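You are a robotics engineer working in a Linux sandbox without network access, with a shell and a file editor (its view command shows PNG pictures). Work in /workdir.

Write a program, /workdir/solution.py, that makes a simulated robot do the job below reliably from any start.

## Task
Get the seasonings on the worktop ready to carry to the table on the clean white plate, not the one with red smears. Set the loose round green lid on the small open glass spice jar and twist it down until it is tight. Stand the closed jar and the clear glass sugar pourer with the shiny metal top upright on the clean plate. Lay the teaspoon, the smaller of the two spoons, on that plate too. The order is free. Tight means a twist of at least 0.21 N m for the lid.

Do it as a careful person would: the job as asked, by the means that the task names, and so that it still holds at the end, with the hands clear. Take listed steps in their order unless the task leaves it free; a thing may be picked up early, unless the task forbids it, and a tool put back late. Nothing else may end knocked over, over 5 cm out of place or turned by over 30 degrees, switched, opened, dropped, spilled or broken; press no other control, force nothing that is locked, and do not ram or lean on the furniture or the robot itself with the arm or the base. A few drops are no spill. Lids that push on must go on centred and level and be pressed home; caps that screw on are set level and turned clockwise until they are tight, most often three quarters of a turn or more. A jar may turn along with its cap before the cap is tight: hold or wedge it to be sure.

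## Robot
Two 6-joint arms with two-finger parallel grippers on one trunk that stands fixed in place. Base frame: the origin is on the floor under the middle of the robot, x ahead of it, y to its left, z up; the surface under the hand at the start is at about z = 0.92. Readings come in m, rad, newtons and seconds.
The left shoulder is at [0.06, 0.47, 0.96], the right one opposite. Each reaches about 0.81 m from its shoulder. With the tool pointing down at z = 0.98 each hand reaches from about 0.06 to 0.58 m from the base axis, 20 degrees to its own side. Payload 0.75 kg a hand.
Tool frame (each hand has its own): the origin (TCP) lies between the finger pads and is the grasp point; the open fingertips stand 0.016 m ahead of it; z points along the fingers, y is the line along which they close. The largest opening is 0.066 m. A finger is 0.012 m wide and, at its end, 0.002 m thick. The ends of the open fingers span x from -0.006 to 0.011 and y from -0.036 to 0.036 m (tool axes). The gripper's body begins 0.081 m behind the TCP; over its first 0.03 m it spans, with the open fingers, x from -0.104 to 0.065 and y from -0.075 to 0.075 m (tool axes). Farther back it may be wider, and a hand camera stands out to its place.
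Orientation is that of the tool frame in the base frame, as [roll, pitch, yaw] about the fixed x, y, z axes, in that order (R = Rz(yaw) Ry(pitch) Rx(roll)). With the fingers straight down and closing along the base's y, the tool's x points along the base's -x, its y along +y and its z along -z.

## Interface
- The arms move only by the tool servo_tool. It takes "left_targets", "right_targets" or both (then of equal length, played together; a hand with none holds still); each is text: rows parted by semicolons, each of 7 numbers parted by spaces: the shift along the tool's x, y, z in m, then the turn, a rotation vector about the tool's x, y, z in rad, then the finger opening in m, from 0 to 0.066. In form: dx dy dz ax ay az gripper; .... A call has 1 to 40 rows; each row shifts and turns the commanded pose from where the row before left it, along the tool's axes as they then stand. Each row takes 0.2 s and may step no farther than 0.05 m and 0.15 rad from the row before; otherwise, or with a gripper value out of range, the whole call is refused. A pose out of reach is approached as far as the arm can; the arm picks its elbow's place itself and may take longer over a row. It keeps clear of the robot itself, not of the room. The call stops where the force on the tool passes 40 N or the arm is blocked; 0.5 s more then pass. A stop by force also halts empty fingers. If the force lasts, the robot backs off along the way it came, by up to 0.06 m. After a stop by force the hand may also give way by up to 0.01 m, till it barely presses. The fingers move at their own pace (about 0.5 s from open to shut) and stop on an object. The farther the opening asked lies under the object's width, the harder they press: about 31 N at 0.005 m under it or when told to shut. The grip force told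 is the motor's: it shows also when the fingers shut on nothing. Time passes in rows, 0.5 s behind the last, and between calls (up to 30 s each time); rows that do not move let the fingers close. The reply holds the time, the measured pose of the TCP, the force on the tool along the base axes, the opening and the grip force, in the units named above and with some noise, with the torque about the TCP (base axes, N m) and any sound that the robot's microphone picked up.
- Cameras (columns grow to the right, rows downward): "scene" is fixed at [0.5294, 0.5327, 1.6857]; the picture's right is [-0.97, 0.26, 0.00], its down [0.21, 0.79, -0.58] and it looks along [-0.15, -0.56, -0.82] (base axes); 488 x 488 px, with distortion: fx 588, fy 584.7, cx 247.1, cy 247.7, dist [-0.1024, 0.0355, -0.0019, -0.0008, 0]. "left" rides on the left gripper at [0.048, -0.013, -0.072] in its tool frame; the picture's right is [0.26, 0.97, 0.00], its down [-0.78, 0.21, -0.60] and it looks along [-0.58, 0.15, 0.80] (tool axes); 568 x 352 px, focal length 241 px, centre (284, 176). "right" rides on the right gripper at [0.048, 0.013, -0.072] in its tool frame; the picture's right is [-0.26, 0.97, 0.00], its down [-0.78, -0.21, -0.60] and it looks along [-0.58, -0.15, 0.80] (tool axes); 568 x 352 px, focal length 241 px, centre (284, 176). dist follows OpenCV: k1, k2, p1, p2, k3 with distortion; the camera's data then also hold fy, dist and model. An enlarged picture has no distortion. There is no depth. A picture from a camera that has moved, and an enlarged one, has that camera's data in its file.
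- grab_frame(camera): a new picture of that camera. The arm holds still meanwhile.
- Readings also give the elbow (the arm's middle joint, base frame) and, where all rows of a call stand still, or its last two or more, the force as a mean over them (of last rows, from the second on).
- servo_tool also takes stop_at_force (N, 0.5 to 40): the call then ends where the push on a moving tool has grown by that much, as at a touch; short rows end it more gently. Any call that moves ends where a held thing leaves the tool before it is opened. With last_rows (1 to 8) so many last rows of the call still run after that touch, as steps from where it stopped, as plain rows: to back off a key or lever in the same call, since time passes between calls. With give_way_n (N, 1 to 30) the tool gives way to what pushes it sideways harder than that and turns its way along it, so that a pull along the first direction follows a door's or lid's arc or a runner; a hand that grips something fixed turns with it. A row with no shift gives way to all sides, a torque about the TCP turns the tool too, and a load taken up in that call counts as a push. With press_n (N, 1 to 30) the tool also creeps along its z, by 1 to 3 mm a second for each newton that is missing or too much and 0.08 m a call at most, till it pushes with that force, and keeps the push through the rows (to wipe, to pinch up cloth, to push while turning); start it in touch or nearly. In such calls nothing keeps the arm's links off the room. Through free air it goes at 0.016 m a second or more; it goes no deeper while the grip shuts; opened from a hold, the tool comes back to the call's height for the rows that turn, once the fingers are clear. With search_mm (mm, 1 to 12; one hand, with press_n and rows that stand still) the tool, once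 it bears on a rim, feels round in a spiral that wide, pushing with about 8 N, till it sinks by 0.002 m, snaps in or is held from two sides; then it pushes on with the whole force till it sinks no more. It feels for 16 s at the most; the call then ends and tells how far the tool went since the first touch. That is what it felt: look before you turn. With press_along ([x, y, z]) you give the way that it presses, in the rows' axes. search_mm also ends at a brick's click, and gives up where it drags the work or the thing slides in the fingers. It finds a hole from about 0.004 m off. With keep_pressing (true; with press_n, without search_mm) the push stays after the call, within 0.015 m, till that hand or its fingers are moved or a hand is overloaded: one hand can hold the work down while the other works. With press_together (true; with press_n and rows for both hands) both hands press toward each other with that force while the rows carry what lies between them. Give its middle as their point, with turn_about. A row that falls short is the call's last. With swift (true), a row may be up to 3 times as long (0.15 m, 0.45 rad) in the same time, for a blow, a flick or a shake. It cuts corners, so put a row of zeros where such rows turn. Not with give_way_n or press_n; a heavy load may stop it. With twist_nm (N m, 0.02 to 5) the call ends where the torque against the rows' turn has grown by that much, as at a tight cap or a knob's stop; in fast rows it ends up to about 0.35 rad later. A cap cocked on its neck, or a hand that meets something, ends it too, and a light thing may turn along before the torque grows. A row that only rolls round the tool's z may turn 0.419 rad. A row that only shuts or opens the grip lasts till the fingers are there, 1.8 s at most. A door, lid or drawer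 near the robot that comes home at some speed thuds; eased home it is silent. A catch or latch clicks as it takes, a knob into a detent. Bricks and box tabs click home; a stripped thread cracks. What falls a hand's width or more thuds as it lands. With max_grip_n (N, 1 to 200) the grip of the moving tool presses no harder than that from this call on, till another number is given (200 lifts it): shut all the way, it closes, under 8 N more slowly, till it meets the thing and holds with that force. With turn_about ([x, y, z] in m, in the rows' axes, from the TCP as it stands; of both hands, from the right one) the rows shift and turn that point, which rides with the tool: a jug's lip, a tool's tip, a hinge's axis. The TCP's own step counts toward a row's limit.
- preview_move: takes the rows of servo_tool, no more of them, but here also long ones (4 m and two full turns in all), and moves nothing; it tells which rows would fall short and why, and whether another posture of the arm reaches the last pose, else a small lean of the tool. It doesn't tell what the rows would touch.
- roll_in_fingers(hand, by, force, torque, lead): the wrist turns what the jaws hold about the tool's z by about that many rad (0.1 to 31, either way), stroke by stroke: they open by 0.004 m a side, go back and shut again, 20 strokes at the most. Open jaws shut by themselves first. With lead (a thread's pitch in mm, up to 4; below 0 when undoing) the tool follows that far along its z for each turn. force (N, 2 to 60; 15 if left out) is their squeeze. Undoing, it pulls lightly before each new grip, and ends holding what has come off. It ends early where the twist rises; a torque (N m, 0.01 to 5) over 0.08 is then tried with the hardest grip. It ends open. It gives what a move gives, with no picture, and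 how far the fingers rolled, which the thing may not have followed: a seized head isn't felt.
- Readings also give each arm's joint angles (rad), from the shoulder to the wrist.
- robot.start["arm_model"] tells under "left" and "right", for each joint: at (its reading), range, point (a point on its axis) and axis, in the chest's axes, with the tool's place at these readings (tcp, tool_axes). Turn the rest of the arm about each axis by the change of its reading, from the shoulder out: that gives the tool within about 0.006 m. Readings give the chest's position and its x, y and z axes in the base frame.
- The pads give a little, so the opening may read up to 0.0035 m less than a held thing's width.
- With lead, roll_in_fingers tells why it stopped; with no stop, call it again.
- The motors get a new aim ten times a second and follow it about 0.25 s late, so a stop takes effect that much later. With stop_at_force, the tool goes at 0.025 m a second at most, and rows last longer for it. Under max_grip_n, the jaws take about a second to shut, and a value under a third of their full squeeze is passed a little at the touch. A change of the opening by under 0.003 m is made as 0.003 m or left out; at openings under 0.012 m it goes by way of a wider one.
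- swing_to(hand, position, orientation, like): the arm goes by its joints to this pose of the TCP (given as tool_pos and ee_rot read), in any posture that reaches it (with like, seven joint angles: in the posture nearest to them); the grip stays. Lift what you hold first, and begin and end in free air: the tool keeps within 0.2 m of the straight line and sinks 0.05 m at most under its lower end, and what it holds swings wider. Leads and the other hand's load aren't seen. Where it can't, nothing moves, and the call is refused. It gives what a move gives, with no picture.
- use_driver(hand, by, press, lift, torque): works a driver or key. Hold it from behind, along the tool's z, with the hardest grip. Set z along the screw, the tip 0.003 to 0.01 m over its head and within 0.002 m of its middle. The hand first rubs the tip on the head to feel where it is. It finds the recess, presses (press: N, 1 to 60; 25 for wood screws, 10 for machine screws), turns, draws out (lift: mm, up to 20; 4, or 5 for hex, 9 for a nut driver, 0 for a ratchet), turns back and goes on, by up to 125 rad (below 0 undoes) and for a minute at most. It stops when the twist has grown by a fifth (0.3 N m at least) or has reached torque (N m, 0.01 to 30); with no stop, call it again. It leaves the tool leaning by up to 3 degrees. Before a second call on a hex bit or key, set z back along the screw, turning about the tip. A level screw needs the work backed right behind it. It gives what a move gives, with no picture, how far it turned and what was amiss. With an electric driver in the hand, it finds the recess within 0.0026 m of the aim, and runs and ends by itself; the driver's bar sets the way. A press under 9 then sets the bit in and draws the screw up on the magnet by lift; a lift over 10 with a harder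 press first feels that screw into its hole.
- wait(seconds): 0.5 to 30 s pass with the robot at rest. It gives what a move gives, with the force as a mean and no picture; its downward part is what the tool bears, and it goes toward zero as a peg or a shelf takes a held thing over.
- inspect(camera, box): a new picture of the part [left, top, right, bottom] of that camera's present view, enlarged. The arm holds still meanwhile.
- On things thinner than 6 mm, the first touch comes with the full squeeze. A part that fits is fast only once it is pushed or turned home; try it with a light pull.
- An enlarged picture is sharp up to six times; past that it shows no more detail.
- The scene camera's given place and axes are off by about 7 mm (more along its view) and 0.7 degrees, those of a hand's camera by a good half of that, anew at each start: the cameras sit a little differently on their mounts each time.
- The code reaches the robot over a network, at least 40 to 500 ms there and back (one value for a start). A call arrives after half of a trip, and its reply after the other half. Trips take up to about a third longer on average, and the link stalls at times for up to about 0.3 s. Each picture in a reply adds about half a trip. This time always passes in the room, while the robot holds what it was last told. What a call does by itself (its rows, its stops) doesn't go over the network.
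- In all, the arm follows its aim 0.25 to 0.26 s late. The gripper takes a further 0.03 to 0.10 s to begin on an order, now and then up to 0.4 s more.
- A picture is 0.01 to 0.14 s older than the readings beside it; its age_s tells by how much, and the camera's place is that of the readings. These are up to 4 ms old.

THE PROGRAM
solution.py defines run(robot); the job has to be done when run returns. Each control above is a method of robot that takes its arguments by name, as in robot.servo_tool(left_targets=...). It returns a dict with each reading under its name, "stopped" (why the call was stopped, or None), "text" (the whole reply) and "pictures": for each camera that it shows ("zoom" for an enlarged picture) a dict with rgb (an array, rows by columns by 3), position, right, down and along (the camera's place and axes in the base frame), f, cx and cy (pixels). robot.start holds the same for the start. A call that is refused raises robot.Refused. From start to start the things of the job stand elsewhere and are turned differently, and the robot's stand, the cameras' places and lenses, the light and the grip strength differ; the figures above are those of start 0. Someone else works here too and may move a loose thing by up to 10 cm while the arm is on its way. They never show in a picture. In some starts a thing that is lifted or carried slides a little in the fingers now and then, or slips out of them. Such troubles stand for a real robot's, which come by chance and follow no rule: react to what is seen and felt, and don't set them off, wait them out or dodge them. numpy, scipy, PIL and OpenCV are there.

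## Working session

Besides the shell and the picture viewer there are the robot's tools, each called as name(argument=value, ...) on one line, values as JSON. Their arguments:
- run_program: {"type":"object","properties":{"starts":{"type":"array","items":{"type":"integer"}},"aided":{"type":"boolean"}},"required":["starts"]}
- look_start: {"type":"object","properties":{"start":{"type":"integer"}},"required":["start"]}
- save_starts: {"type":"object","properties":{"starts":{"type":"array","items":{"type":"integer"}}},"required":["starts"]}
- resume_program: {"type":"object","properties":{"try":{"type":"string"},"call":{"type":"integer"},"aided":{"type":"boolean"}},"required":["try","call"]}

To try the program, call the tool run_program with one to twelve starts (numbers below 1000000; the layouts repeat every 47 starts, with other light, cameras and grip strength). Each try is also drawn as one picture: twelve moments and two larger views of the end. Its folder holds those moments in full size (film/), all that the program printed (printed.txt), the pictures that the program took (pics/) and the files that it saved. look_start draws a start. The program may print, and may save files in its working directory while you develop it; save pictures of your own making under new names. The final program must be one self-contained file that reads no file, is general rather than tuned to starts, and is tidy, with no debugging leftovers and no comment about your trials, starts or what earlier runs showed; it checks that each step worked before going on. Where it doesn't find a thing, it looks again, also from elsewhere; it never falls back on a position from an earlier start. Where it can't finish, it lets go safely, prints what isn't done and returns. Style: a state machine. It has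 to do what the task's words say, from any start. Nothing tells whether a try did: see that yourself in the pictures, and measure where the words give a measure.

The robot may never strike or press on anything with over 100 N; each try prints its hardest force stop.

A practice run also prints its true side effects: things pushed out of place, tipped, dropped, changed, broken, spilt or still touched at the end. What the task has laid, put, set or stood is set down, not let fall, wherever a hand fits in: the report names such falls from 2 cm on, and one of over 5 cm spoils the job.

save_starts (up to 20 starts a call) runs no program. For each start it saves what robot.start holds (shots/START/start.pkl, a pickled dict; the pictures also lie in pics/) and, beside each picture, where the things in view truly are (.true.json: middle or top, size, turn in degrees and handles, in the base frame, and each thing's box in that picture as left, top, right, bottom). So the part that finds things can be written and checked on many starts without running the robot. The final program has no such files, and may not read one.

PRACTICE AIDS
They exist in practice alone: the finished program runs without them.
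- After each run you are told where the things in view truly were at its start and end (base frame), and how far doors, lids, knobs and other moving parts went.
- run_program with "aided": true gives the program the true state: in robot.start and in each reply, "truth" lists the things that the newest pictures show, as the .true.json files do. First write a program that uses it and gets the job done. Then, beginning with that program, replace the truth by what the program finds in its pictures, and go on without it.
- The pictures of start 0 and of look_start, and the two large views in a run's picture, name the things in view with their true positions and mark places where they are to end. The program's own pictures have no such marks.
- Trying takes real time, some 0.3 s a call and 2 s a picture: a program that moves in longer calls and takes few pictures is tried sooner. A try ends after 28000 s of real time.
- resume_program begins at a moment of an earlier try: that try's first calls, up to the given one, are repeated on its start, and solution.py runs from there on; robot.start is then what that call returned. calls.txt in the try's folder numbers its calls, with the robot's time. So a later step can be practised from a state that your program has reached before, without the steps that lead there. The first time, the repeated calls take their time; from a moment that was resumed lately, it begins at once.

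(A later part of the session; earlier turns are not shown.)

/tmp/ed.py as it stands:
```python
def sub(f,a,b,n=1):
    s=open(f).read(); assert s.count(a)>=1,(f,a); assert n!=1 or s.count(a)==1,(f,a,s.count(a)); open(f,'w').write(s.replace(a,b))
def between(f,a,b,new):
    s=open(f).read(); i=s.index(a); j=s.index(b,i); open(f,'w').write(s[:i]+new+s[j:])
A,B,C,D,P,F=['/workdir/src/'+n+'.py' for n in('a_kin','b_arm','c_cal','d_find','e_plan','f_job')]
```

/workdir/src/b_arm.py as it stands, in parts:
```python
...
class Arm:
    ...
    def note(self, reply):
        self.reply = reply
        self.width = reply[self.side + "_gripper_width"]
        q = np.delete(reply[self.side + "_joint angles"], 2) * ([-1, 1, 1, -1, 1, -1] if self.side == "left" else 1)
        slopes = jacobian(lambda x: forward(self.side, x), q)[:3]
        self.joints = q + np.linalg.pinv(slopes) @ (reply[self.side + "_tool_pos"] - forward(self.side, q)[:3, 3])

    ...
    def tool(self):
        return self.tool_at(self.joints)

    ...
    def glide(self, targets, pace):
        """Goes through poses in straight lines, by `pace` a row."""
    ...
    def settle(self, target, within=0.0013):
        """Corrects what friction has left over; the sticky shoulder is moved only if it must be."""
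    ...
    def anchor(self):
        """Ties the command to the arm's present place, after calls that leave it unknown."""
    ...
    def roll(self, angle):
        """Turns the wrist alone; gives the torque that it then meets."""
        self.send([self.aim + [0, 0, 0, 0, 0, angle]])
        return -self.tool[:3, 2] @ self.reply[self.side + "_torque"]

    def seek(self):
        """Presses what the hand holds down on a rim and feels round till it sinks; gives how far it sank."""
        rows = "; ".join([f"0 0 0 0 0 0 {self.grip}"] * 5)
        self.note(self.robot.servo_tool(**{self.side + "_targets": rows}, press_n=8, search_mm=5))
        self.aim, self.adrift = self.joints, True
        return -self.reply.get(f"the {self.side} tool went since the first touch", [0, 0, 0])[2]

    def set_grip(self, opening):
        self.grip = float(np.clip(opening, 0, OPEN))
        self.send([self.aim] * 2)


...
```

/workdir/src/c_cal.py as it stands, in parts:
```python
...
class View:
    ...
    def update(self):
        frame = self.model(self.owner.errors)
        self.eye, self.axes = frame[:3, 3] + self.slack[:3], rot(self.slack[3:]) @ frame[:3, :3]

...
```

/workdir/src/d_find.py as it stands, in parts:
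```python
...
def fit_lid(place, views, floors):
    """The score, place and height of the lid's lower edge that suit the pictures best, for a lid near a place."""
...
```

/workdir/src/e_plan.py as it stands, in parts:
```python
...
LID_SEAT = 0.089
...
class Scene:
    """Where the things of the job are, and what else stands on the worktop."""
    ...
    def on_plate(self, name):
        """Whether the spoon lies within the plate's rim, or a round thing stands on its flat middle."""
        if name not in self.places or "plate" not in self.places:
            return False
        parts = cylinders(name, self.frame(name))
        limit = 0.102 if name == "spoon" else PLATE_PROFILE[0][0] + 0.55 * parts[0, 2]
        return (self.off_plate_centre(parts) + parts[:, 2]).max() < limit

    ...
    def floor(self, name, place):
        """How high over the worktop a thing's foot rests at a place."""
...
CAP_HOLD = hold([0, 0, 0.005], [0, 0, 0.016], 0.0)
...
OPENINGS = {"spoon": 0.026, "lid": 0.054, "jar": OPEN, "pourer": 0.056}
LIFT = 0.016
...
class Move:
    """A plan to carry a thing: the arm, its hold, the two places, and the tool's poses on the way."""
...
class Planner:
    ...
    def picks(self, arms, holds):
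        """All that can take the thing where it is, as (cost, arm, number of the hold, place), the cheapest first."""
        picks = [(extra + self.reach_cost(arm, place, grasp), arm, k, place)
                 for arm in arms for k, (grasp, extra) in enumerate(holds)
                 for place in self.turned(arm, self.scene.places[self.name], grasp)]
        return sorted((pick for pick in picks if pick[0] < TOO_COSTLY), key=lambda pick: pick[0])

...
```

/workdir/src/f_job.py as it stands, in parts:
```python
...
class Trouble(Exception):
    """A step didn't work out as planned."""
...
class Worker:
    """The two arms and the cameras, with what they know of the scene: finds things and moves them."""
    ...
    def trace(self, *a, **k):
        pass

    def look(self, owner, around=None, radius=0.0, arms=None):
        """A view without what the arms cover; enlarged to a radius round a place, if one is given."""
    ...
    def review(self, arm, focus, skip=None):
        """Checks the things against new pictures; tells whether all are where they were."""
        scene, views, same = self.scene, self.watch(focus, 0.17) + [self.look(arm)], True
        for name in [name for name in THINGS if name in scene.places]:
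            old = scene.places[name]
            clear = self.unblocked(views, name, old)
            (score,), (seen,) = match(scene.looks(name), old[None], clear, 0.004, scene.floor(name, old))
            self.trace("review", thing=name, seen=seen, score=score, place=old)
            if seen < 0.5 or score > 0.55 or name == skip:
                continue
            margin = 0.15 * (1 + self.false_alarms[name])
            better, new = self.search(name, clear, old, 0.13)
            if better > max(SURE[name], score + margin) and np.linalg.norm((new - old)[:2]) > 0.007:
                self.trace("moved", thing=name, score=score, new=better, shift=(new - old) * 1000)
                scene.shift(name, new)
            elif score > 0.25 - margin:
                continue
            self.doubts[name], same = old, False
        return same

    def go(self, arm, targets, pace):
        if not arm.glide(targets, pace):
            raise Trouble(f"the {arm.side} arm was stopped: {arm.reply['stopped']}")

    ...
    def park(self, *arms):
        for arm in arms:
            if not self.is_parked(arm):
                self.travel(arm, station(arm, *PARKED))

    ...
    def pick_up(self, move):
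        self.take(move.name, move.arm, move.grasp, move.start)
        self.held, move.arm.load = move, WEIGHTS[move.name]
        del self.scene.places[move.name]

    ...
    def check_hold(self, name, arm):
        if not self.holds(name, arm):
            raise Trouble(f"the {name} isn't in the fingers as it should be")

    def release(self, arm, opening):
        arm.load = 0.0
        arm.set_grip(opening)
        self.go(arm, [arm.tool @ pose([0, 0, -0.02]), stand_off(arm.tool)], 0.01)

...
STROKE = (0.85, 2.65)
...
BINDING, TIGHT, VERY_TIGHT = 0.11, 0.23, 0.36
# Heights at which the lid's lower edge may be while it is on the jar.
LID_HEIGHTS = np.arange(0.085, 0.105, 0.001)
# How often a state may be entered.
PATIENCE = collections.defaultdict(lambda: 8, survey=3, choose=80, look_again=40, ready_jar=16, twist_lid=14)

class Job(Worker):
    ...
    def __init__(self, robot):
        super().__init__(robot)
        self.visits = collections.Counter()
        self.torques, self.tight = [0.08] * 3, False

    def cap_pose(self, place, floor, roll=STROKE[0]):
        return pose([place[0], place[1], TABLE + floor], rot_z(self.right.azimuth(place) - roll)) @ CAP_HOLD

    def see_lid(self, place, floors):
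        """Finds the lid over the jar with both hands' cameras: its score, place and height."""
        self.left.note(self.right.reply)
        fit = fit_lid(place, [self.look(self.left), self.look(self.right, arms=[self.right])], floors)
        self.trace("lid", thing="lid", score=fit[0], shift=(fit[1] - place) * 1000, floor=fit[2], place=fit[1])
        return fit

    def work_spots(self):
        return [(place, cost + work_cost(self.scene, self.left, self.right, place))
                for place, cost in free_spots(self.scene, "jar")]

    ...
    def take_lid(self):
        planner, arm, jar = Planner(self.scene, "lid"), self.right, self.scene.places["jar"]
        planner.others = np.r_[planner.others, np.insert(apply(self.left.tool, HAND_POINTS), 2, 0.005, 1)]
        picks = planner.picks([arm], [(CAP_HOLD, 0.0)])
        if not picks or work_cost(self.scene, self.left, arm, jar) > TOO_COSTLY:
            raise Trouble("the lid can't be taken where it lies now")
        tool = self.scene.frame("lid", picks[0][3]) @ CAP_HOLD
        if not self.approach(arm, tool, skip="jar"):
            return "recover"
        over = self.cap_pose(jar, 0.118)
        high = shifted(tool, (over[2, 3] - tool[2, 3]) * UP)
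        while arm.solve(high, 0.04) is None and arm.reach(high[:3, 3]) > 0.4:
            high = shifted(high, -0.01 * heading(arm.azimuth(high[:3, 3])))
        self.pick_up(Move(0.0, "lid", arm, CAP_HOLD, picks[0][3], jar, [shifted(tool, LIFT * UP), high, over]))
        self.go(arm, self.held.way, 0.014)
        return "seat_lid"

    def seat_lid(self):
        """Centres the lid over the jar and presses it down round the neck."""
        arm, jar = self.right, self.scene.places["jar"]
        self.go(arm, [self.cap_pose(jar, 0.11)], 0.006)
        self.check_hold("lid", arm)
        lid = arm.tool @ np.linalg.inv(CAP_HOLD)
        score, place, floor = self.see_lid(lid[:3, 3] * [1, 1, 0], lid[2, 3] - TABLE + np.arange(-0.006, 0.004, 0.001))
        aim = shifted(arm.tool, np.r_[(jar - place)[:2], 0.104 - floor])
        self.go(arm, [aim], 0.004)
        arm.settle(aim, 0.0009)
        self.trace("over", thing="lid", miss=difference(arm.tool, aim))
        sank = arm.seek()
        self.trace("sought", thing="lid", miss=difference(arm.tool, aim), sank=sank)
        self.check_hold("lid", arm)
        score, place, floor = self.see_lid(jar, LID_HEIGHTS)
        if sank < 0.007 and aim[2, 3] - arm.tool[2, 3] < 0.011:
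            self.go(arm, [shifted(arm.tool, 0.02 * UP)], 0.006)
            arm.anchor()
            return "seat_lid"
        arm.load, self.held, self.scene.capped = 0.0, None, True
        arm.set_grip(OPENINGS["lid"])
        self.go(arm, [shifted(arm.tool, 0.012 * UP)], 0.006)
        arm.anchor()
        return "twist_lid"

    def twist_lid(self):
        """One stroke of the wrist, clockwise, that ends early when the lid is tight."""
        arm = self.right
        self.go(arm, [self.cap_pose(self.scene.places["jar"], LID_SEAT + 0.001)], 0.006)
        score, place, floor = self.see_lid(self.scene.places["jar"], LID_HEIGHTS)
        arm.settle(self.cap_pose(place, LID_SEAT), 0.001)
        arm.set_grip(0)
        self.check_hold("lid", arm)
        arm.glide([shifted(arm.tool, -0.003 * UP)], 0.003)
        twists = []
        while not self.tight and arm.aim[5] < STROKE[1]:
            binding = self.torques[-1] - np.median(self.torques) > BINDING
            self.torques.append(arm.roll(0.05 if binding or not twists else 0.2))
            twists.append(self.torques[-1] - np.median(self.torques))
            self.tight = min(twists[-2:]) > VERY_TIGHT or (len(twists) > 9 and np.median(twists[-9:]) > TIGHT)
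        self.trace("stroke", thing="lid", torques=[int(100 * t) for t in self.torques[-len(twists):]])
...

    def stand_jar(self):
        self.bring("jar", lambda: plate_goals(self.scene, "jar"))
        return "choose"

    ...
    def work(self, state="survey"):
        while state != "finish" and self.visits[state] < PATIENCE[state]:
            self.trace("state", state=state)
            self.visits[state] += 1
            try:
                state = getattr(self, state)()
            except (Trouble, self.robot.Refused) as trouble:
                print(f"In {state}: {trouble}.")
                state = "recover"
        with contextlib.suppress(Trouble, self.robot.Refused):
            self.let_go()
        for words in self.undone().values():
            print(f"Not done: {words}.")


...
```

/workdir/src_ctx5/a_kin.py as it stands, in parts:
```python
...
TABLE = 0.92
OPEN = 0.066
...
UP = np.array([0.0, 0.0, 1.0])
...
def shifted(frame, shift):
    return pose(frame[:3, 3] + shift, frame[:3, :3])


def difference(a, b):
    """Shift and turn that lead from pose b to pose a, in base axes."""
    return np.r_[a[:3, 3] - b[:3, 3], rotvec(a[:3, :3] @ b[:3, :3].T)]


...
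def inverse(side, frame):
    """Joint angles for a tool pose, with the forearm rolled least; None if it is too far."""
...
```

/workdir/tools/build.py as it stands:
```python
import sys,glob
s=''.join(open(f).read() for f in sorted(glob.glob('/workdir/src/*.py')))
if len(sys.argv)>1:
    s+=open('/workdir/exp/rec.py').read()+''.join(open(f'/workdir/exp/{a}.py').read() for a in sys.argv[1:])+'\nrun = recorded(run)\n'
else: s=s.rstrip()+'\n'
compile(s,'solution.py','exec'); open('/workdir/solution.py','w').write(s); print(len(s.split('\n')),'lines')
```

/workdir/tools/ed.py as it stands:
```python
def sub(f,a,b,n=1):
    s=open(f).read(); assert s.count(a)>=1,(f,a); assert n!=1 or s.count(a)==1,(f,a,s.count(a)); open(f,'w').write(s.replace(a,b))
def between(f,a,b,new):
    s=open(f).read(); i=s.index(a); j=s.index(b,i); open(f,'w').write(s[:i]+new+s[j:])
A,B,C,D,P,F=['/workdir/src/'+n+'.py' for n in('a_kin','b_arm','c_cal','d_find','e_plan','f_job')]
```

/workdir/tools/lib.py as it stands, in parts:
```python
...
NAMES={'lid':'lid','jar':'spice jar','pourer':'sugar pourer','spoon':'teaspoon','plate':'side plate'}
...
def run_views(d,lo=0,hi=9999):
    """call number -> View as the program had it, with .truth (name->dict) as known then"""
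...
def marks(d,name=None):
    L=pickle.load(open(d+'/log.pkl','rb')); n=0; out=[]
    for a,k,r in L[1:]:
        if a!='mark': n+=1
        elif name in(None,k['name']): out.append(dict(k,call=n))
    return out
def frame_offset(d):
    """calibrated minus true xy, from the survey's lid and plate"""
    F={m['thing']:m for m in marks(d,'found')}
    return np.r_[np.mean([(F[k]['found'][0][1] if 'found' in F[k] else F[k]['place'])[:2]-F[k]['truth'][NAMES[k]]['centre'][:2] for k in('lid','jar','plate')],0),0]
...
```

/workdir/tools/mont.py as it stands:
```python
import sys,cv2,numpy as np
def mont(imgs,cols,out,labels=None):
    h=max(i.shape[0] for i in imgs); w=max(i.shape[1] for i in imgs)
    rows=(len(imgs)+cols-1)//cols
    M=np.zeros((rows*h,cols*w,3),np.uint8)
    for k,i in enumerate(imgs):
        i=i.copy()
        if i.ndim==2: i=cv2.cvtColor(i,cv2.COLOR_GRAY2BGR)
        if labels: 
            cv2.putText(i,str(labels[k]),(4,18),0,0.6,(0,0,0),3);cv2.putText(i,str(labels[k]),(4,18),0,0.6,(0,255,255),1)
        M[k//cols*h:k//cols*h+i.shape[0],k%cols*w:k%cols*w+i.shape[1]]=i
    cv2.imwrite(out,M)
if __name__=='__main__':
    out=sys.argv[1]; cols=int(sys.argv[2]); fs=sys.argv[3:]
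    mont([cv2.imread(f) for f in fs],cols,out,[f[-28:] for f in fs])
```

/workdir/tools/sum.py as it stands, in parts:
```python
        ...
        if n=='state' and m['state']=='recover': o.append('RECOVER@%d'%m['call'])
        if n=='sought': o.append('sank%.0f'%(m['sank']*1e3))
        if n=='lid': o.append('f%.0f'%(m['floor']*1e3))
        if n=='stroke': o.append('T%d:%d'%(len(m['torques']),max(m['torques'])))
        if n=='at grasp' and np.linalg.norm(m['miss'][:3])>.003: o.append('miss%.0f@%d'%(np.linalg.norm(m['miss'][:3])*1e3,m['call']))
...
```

```bash
cd /workdir; cat > tools/replay_review.py <<'E'
"""re-runs every review of runs with the present code; prints alarms with the true shift"""
exec(open('/workdir/tools/lib.py').read())
from multiprocessing import Pool
def one(d):
    off=frame_offset(d); M=marks(d); o=[]; held=None; done=set(); state=None; plan=None; n=0
    for m in M:
        if m['name']=='state': state=m['state']
        if m['name']=='plan' and m['arm']: plan=m
        if m['name']=='carried': held=plan
        if m['name'] in('placed','state'): held=None
        if m['name']!='review' or m['call'] in done: continue
        c=m['call']; done.add(c); W=list(run_views(d,c-2,c).values()); n+=1
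        if len(W)==3 and W[0].side!='scene': W=W[1:]
        j=Worker.__new__(Worker); j.scene=Scene(); j.scene.places=dict(m['places']); j.scene.capped='lid' not in m['places']; j.doubts={}; j.false_alarms=collections.Counter()
        j.held=held and NS(name=held['thing'],arm=NS(tool=m['tools'][held['arm']=='right']),grasp=held['grasp'])
        j.watch=lambda *a: W[:-1]; j.look=lambda *a: W[-1]; S={}
        j.trace=lambda w,**k: S.setdefault(k['thing'],{}).update(k)
        j.review(None,None,'jar' if state=='take_lid' else None)
        for k,p in m['places'].items():
            t=m['truth'].get(NAMES[k])
            if not t: continue
            tp=np.array(t['centre'][:2])+off[:2]; e0=np.linalg.norm(p[:2]-tp)*1e3; e1=np.linalg.norm(j.scene.places[k][:2]-tp)*1e3
            if k in j.doubts: o.append('%s%s@%d %.2f>%.2f seen%.1f e%.0f>%.0f'%('FALSE ' if e0<7 else '',k[:3]+'*'*bool(j.scene.floor(k,p)),c,S[k]['score'],S[k].get('new',0),S[k]['seen'],e0,e1))
            elif e0>15: o.append('missed %s@%d e%.0f'%(k[:3],c,e0))
    return d[5:]+' (%d) '%n+' | '.join(o[:7])
with Pool(2) as p:
    for r in p.imap(one,sys.argv[1:]): print(r,flush=True)
E
time python3 tools/replay_review.py runs/015_* runs/016_* runs/014_start30 runs/013_start{0,3,5}
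```

```text
015_start12 (23) spo@54 -0.00>0.71 seen4.5 e83>1 | FALSE jar*@248 0.19>0.71 seen1.6 e6>9
015_start2 (16) 
015_start4 (19) FALSE spo*@263 0.50>0.65 seen1.5 e4>7
015_start7 (13) 
015_start8 (15) 
016_start12 (18) FALSE spo*@227 0.20>0.55 seen0.7 e0>19 | FALSE spo*@235 0.20>0.54 seen0.7 e1>19 | FALSE spo*@243 0.21>0.45 seen0.7 e0>16 | FALSE spo*@247 0.20>0.44 seen0.7 e0>29
016_start13 (21) spo@54 -0.04>0.65 seen4.0 e87>1 | missed pla@251 e444
016_start19 (11) jar@58 0.27>0.52 seen2.1 e11>1 | jar@62 0.24>0.48 seen2.4 e11>1 | jar@85 0.35>0.56 seen1.7 e11>1 | jar@89 0.26>0.55 seen3.2 e11>2 | jar@110 0.27>0.58 seen2.5 e11>0 | jar@114 0.22>0.40 seen4.7 e11>1
016_start22 (19) missed pla@227 e457 | FALSE spo*@227 0.33>0.71 seen1.1 e1>9 | missed pla@231 e457
016_start25 (20) spo@54 -0.04>0.66 seen3.4 e68>2
016_start26 (16) 
014_start30 (17) spo*@216 -0.02>0.56 seen0.6 e91>1
013_start0 (16) 
013_start3 (18) 
013_start5 (16) 
real	0m43.732s
user	1m19.455s
sys	0m3.287s
```

```bash
cd /workdir; cat /tmp/p8.py | head -30; cat > /tmp/j9.py <<'E'
exec(open('/workdir/tools/lib.py').read())
for d in sorted(glob.glob('runs/01[3-6]*')):
    if not os.path.exists(d+'/log.pkl'): continue
    M=marks(d); o=[]; st=None
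    for i,m in enumerate(M):
        if m['name']=='state': st=m['state']
        if m['name']=='lid' and st=='twist_lid': T=m['truth']['lid']; o.append('f%.0f/%.0f/%d s%.2f'%(m['floor']*1e3,1e3*(T['centre'][2]-TABLE-.009),T['tilt'],m['score']))
        if m['name']=='stroke': o.append('q%.2f'%inverse('right',m['tools'][1])[5])
    if o: print(d[5:],' '.join(o),m['torques'] if 'torques' in m else [x for x in M if x['name']=='stroke'][-1]['torques'])
E
python3 /tmp/j9.py
```

```text
exec(open('/workdir/tools/lib.py').read())
import resource
for d in sys.argv[1:]:
    arms,V,ok=recal(d); T=start_truth(d); t0=time.time()
    j=Worker.__new__(Worker); j.scene=Scene(); j.held=None; o=[]
    for name in THINGS:
        sc,pl=j.search(name,V,np.array([.45,0,0]),1.0); j.scene.places[name]=pl; e=(pl-T[name]) if name in T else pl*0
        o.append('%s %.2f (%.0f %.0f%s)'%(name[:3],sc,e[0]*1e3,e[1]*1e3,' %.0f'%np.degrees(wrap(e[2])) if name=='spoon' else ''))
    print(d[5:],ok,' '.join(o),'%.0fs %.0fMB'%(time.time()-t0,resource.getrusage(0).ru_maxrss/1e3),{str(c.dtype) for c in V[0].colours.values()},flush=True)
013_start0 f91/89/2 s0.59 q2.69 f87/88/1 s0.66 q2.69 f85/86/1 s0.66 q1.92 [5, 6, 5, 15, 30, 34, 37, 41, 43, 51]
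013_start3 f89/89/0 s0.73 q2.69 f85/88/0 s0.69 q2.69 f85/86/0 s0.69 q2.11 [8, 6, 8, 10, 16, 27, 35, 37, 42, 47, 47]
013_start5 f89/89/1 s0.70 q2.70 f85/87/1 s0.70 q2.69 f85/86/1 s0.68 q1.92 [15, 11, 7, 18, 29, 38, 41, 42, 49, 48]
014_start30 f88/89/0 s0.73 q2.69 f87/88/1 s0.71 q2.69 f86/86/0 s0.71 q2.11 [5, 8, 0, 6, 9, 26, 35, 32, 45, 41, 41]
015_start12 f86/89/2 s0.70 q2.70 f85/88/1 s0.71 q2.68 f85/86/0 s0.72 q2.06 [10, 8, 9, 6, 12, 31, 34, 34, 46, 52]
015_start2 f92/89/1 s0.48 q2.69 f90/87/1 s0.43 q2.69 f90/86/1 s0.44 q1.86 [7, 10, 10, 17, 37, 43, 39, 47, 51]
015_start4 f89/89/1 s0.68 q2.68 f86/88/1 s0.67 q2.69 f86/86/1 s0.64 q1.90 [6, 7, 10, 13, 33, 35, 41, 42, 42, 45]
015_start7 f88/89/0 s0.70 q2.89 f89/90/1 s0.72 q2.89 f89/93/2 s0.69 q2.89 f89/91/1 s0.69 q1.26 [30, 31, 32, 42, 40, 49, 44, 60, 48]
015_start8 f89/89/0 s0.69 q2.69 f85/87/1 s0.70 q2.69 f85/86/0 s0.72 q1.90 [4, 1, 3, 14, 40, 37, 44, 42, 45, 52]
016_start12 f86/89/1 s0.71 q2.70 f85/88/0 s0.70 q2.68 f85/87/1 s0.70 q2.16 [7, 5, 6, 2, 7, 25, 26, 32, 37, 37, 46, 47]
016_start13 f85/89/1 s0.68 q2.69 f87/87/0 s0.68 q2.70 f85/86/1 s0.66 q1.82 [4, 8, 11, 19, 25, 26, 29, 36, 42, 45, 47]
016_start22 f85/89/1 s0.70 q2.69 f85/87/1 s0.73 q2.69 f85/86/0 s0.69 q1.92 [15, 12, 13, 18, 35, 37, 40, 43, 49, 47]
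016_start25 f86/90/6 s0.73 q2.70 f86/88/4 s0.72 q2.69 f85/87/2 s0.74 q1.92 [8, 10, 10, 19, 37, 40, 42, 48, 49, 45]
016_start26 f85/89/1 s0.69 q2.69 f85/87/0 s0.69 q2.69 f85/86/0 s0.69 q1.87 [7, 6, 5, 16, 35, 36, 40, 44, 44]
```

```bash
cd /workdir; cat > /tmp/e2.py <<'E'
exec(open('/workdir/tools/ed.py').read())
sub(F,'if seen < 0.5 or score > 0.55 or name == skip:','if seen < 0.5 or score > (0.12 if scene.on_plate(name) else 0.55) or name == skip:')
sub(F,'''# Heights at which the lid's lower edge may be while it is on the jar.
LID_HEIGHTS = np.arange(0.085, 0.105, 0.001)
''','''# A lid that is tight after a smaller turn than this is cocked on the neck.
LEAST_TWIST = 3.0
# Heights at which the lid's lower edge may be while it is on the jar; over the last one it rests on the rim.
LID_HEIGHTS, LID_HIGH = np.arange(0.085, 0.105, 0.001), 0.0965
# The left hand's pads centre the jar between them; along its fingers, the lid is tried at these offsets.
SEAT_OFFSETS = (0.0, 0.0, 0.005, -0.005, 0.01, -0.01)
''')
sub(F,'ready_jar=16, twist_lid=14)','ready_jar=16, seat_lid=20, twist_lid=20)')
sub(F,'''        self.torques, self.tight = [0.08] * 3, False
''','''        self.lid_move, self.seat_offsets = None, iter(())
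        self.torques, self.turned, self.tight = [0.08] * 3, 0.0, False
''')
sub(F,'''        self.pick_up(Move(0.0, "lid", arm, CAP_HOLD, picks[0][3], jar, [shifted(tool, LIFT * UP), high, over]))
        self.go(arm, self.held.way, 0.014)
        return "seat_lid"
''','''        self.lid_move = Move(0.0, "lid", arm, CAP_HOLD, picks[0][3], jar, [shifted(tool, LIFT * UP), high, over])
        self.pick_up(self.lid_move)
        self.go(arm, self.lid_move.way, 0.014)
        self.seat_offsets = iter(SEAT_OFFSETS)
        return "seat_lid"
''')
between(F,'    def seat_lid(self):','    def stand_jar(self):','''    def seat_lid(self):
        """Centres the lid over the jar and presses it down round the neck."""
        arm, offset = self.right, next(self.seat_offsets, None)
        if offset is None:
            raise Trouble("the lid doesn't go over the jar's neck")
        jar = self.scene.places["jar"] + offset * self.left.tool[:3, 2] * [1, 1, 0]
        self.go(arm, [self.cap_pose(jar, 0.11)], 0.006)
        self.check_hold("lid", arm)
        lid = arm.tool @ np.linalg.inv(CAP_HOLD)
        place, floor = self.see_lid(lid[:3, 3] * [1, 1, 0], lid[2, 3] - TABLE + np.arange(-0.006, 0.004, 0.001))
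        aim = shifted(arm.tool, np.r_[(jar - place)[:2], 0.104 - floor])
        self.go(arm, [aim], 0.004)
        arm.settle(aim, 0.0009)
        self.trace("over", thing="lid", miss=difference(arm.tool, aim))
        sank = arm.seek()
        self.trace("sought", thing="lid", miss=difference(arm.tool, aim), sank=sank)
        self.check_hold("lid", arm)
        if sank < 0.007 and aim[2, 3] - arm.tool[2, 3] < 0.011:
            self.go(arm, [shifted(arm.tool, 0.02 * UP)], 0.006)
            arm.anchor()
            return "seat_lid"
        self.scene.places["jar"], self.scene.capped = jar, True
        arm.load, self.held, self.turned = 0.0, None, 0.0
        arm.set_grip(OPENINGS["lid"])
        self.go(arm, [shifted(arm.tool, 0.012 * UP)], 0.006)
        arm.anchor()
        return "twist_lid"

    def grip_lid(self, roll):
        """Closes the right hand on the lid that is on the jar; tells whether the lid sits down on the neck."""
        arm, jar = self.right, self.scene.places["jar"]
        self.go(arm, [self.cap_pose(jar, LID_SEAT + 0.001, roll)], 0.006)
        place, floor = self.see_lid(jar, LID_HEIGHTS)
        arm.settle(self.cap_pose(place, floor if floor > LID_HIGH else LID_SEAT, roll), 0.001)
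        arm.set_grip(0)
        self.check_hold("lid", arm)
        return floor < LID_HIGH

    def twist_lid(self):
        """One stroke of the wrist, clockwise, that ends early when the lid is tight."""
        arm, twists, firm = self.right, [], False
        if not self.grip_lid(STROKE[0]) and self.turned < LEAST_TWIST:
            return "undo_lid"
        arm.glide([shifted(arm.tool, -0.003 * UP)], 0.003)
        self.turned -= arm.joints[5]
        while not firm and arm.aim[5] < STROKE[1]:
            binding = self.torques[-1] - np.median(self.torques) > BINDING
            self.torques.append(arm.roll(0.05 if binding or not twists else 0.2))
            twists.append(self.torques[-1] - np.median(self.torques))
            firm = min(twists[-2:]) > VERY_TIGHT or (len(twists) > 9 and np.median(twists[-9:]) > TIGHT)
        self.turned += arm.joints[5]
        self.trace("stroke", thing="lid", torques=[int(100 * t) for t in self.torques[-len(twists):]], turned=self.turned)
        if firm and self.turned < LEAST_TWIST:
            return "undo_lid"
        arm.set_grip(OPENINGS["lid"])
        if not firm:
            arm.roll(STROKE[0] - arm.aim[5])
            return "twist_lid"
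        self.tight = True
        self.go(arm, [shifted(arm.tool, 0.025 * UP)], 0.01)
        self.park(arm)
        self.release(self.left, OPEN)
        self.doubts["jar"] = self.scene.places["jar"]
        return "choose"

    def undo_lid(self):
        """Turns back a lid that binds too early or rests on the rim, and lifts it off for another try."""
        arm = self.right
        while self.turned > 0:
            arm.set_grip(OPENINGS["lid"])
            back = min(self.turned + 0.3, STROKE[1] - STROKE[0])
            arm.roll(STROKE[0] + back - arm.aim[5])
            self.grip_lid(STROKE[0] + back)
            arm.roll(-back)
            self.turned -= back - 0.2
        self.held, self.scene.capped, self.torques = self.lid_move, False, [0.08] * 3
        self.go(arm, [shifted(arm.tool, 0.022 * UP)], 0.004)
        return "seat_lid"

''')
between(F,'    def see_lid(self','    def work_spots','''    def see_lid(self, place, floors):
        """Finds the lid over the jar with both hands' cameras: its place and height."""
        self.left.note(self.right.reply)
        score, seen_at, floor = fit_lid(place, [self.look(self.left), self.look(self.right, arms=[self.right])], floors)
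        self.trace("lid", thing="lid", score=score, shift=(seen_at - place) * 1000, floor=floor, place=seen_at)
        if score < 0.15:
            raise Trouble("the lid isn't where it should be")
        return seen_at, floor

''')
sub(F,'''            except (Trouble, self.robot.Refused) as trouble:
                print(f"In {state}: {trouble}.")''','''            except Exception as trouble:
                self.trace("trouble", what=__import__("traceback").format_exc())
                print(f"In {state}: {trouble}.")''')
sub(F,'self.trace("trouble", what=','self.trace("trouble", text=')
sub('/workdir/tools/sum.py',"o.append('T%d:%d'%(len(m['torques']),max(m['torques'])))","o.append('T%.1f:%d'%(m.get('turned',0),max(m['torques'])))")
sub('/workdir/tools/sum.py',"        if n=='sought':","        if n=='trouble' and 'Trouble' not in m['text'][-150:]: o.append('EXC '+m['text'][-300:])\n        if n=='state' and m['state']=='undo_lid': o.append('UNDO@%d'%m['call'])\n        if n=='sought':")
E
python3 /tmp/e2.py; python3 tools/build.py dev; time python3 /tmp/p8.py runs/016_start{19,22,25} runs/015_start{4,7}; for i in 0 7 19 33; do python3 tools/dry.py $i | tail -1; done
```

```text
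1664 lines
016_start19 True pla 0.86 (1 -1) jar 0.42 (0 -1) pou 0.59 (0 -1) lid 0.92 (0 -1) spo 0.71 (0 -1 0) 5s 562MB {'float32'}
016_start22 True pla 0.85 (0 0) jar 0.55 (0 1) pou 0.61 (1 0) lid 0.94 (1 -0) spo 0.76 (1 1 1) 5s 759MB {'float32'}
016_start25 True pla 0.90 (3 -1) jar 0.58 (2 -1) pou 0.61 (4 -2) lid 0.96 (3 -1) spo 0.68 (4 -1 1) 5s 762MB {'float32'}
015_start4 True pla 0.88 (3 2) jar 0.50 (4 2) pou 0.66 (4 2) lid 0.91 (4 2) spo 0.77 (5 2 1) 6s 765MB {'float32'}
015_start7 True pla 0.85 (0 -3) jar 0.58 (-1 -3) pou 0.67 (0 -4) lid 0.93 (-0 -3) spo 0.80 (1 -3 0) 5s 765MB {'float32'}
0 spo:l 0.7 p0.0 (-0.046 -0.009) 0s | jar:r 1.1 p0.8 (0.375 -0.125) 1s | cap 0.4 0.0 | jar:l 2.2 p0.9 (0.000 0.039) 1s | pou:l 2.8 p1.1 (0.008 -0.030) 1s | OK
7 spoon:X(0s) | spoon:X(0s) | spo:l 8.3 p0.7 (-0.046 0.009) 0s | jar:r 2.1 p0.8 (0.400 -0.125) 0s | cap 1.1 0.1 | jar:l 2.3 p0.9 (0.010 0.037) 1s | pou:r 4.0 p1.1 (0.008 -0.030) 1s | OK
19 spoon:X(0s) | spo:r 4.5 p0.3 (0.300 -0.050) 0s | spo:l 2.7 p0.3 (-0.046 -0.009) 0s | jar:r 1.6 p0.8 (0.325 -0.150) 1s | cap 0.6 0.0 | jar:l 2.4 p0.9 (0.000 0.039) 1s | pou:l 1.8 p0.8 (0.015 -0.027) 1s | OK
33 spoon:X(0s) | spo:r 2.0 p0.3 (0.325 0.000) 0s | spo:l 0.7 p0.3 (-0.046 -0.009) 0s | jar:r 1.1 p0.8 (0.375 -0.125) 1s | cap 0.4 0.0 | jar:l 2.2 p0.9 (0.000 0.038) 1s | pou:l 4.7 p1.1 (0.008 -0.030) 0s | OK
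real	3m12.659s
user	3m41.053s
sys	0m2.153s
```

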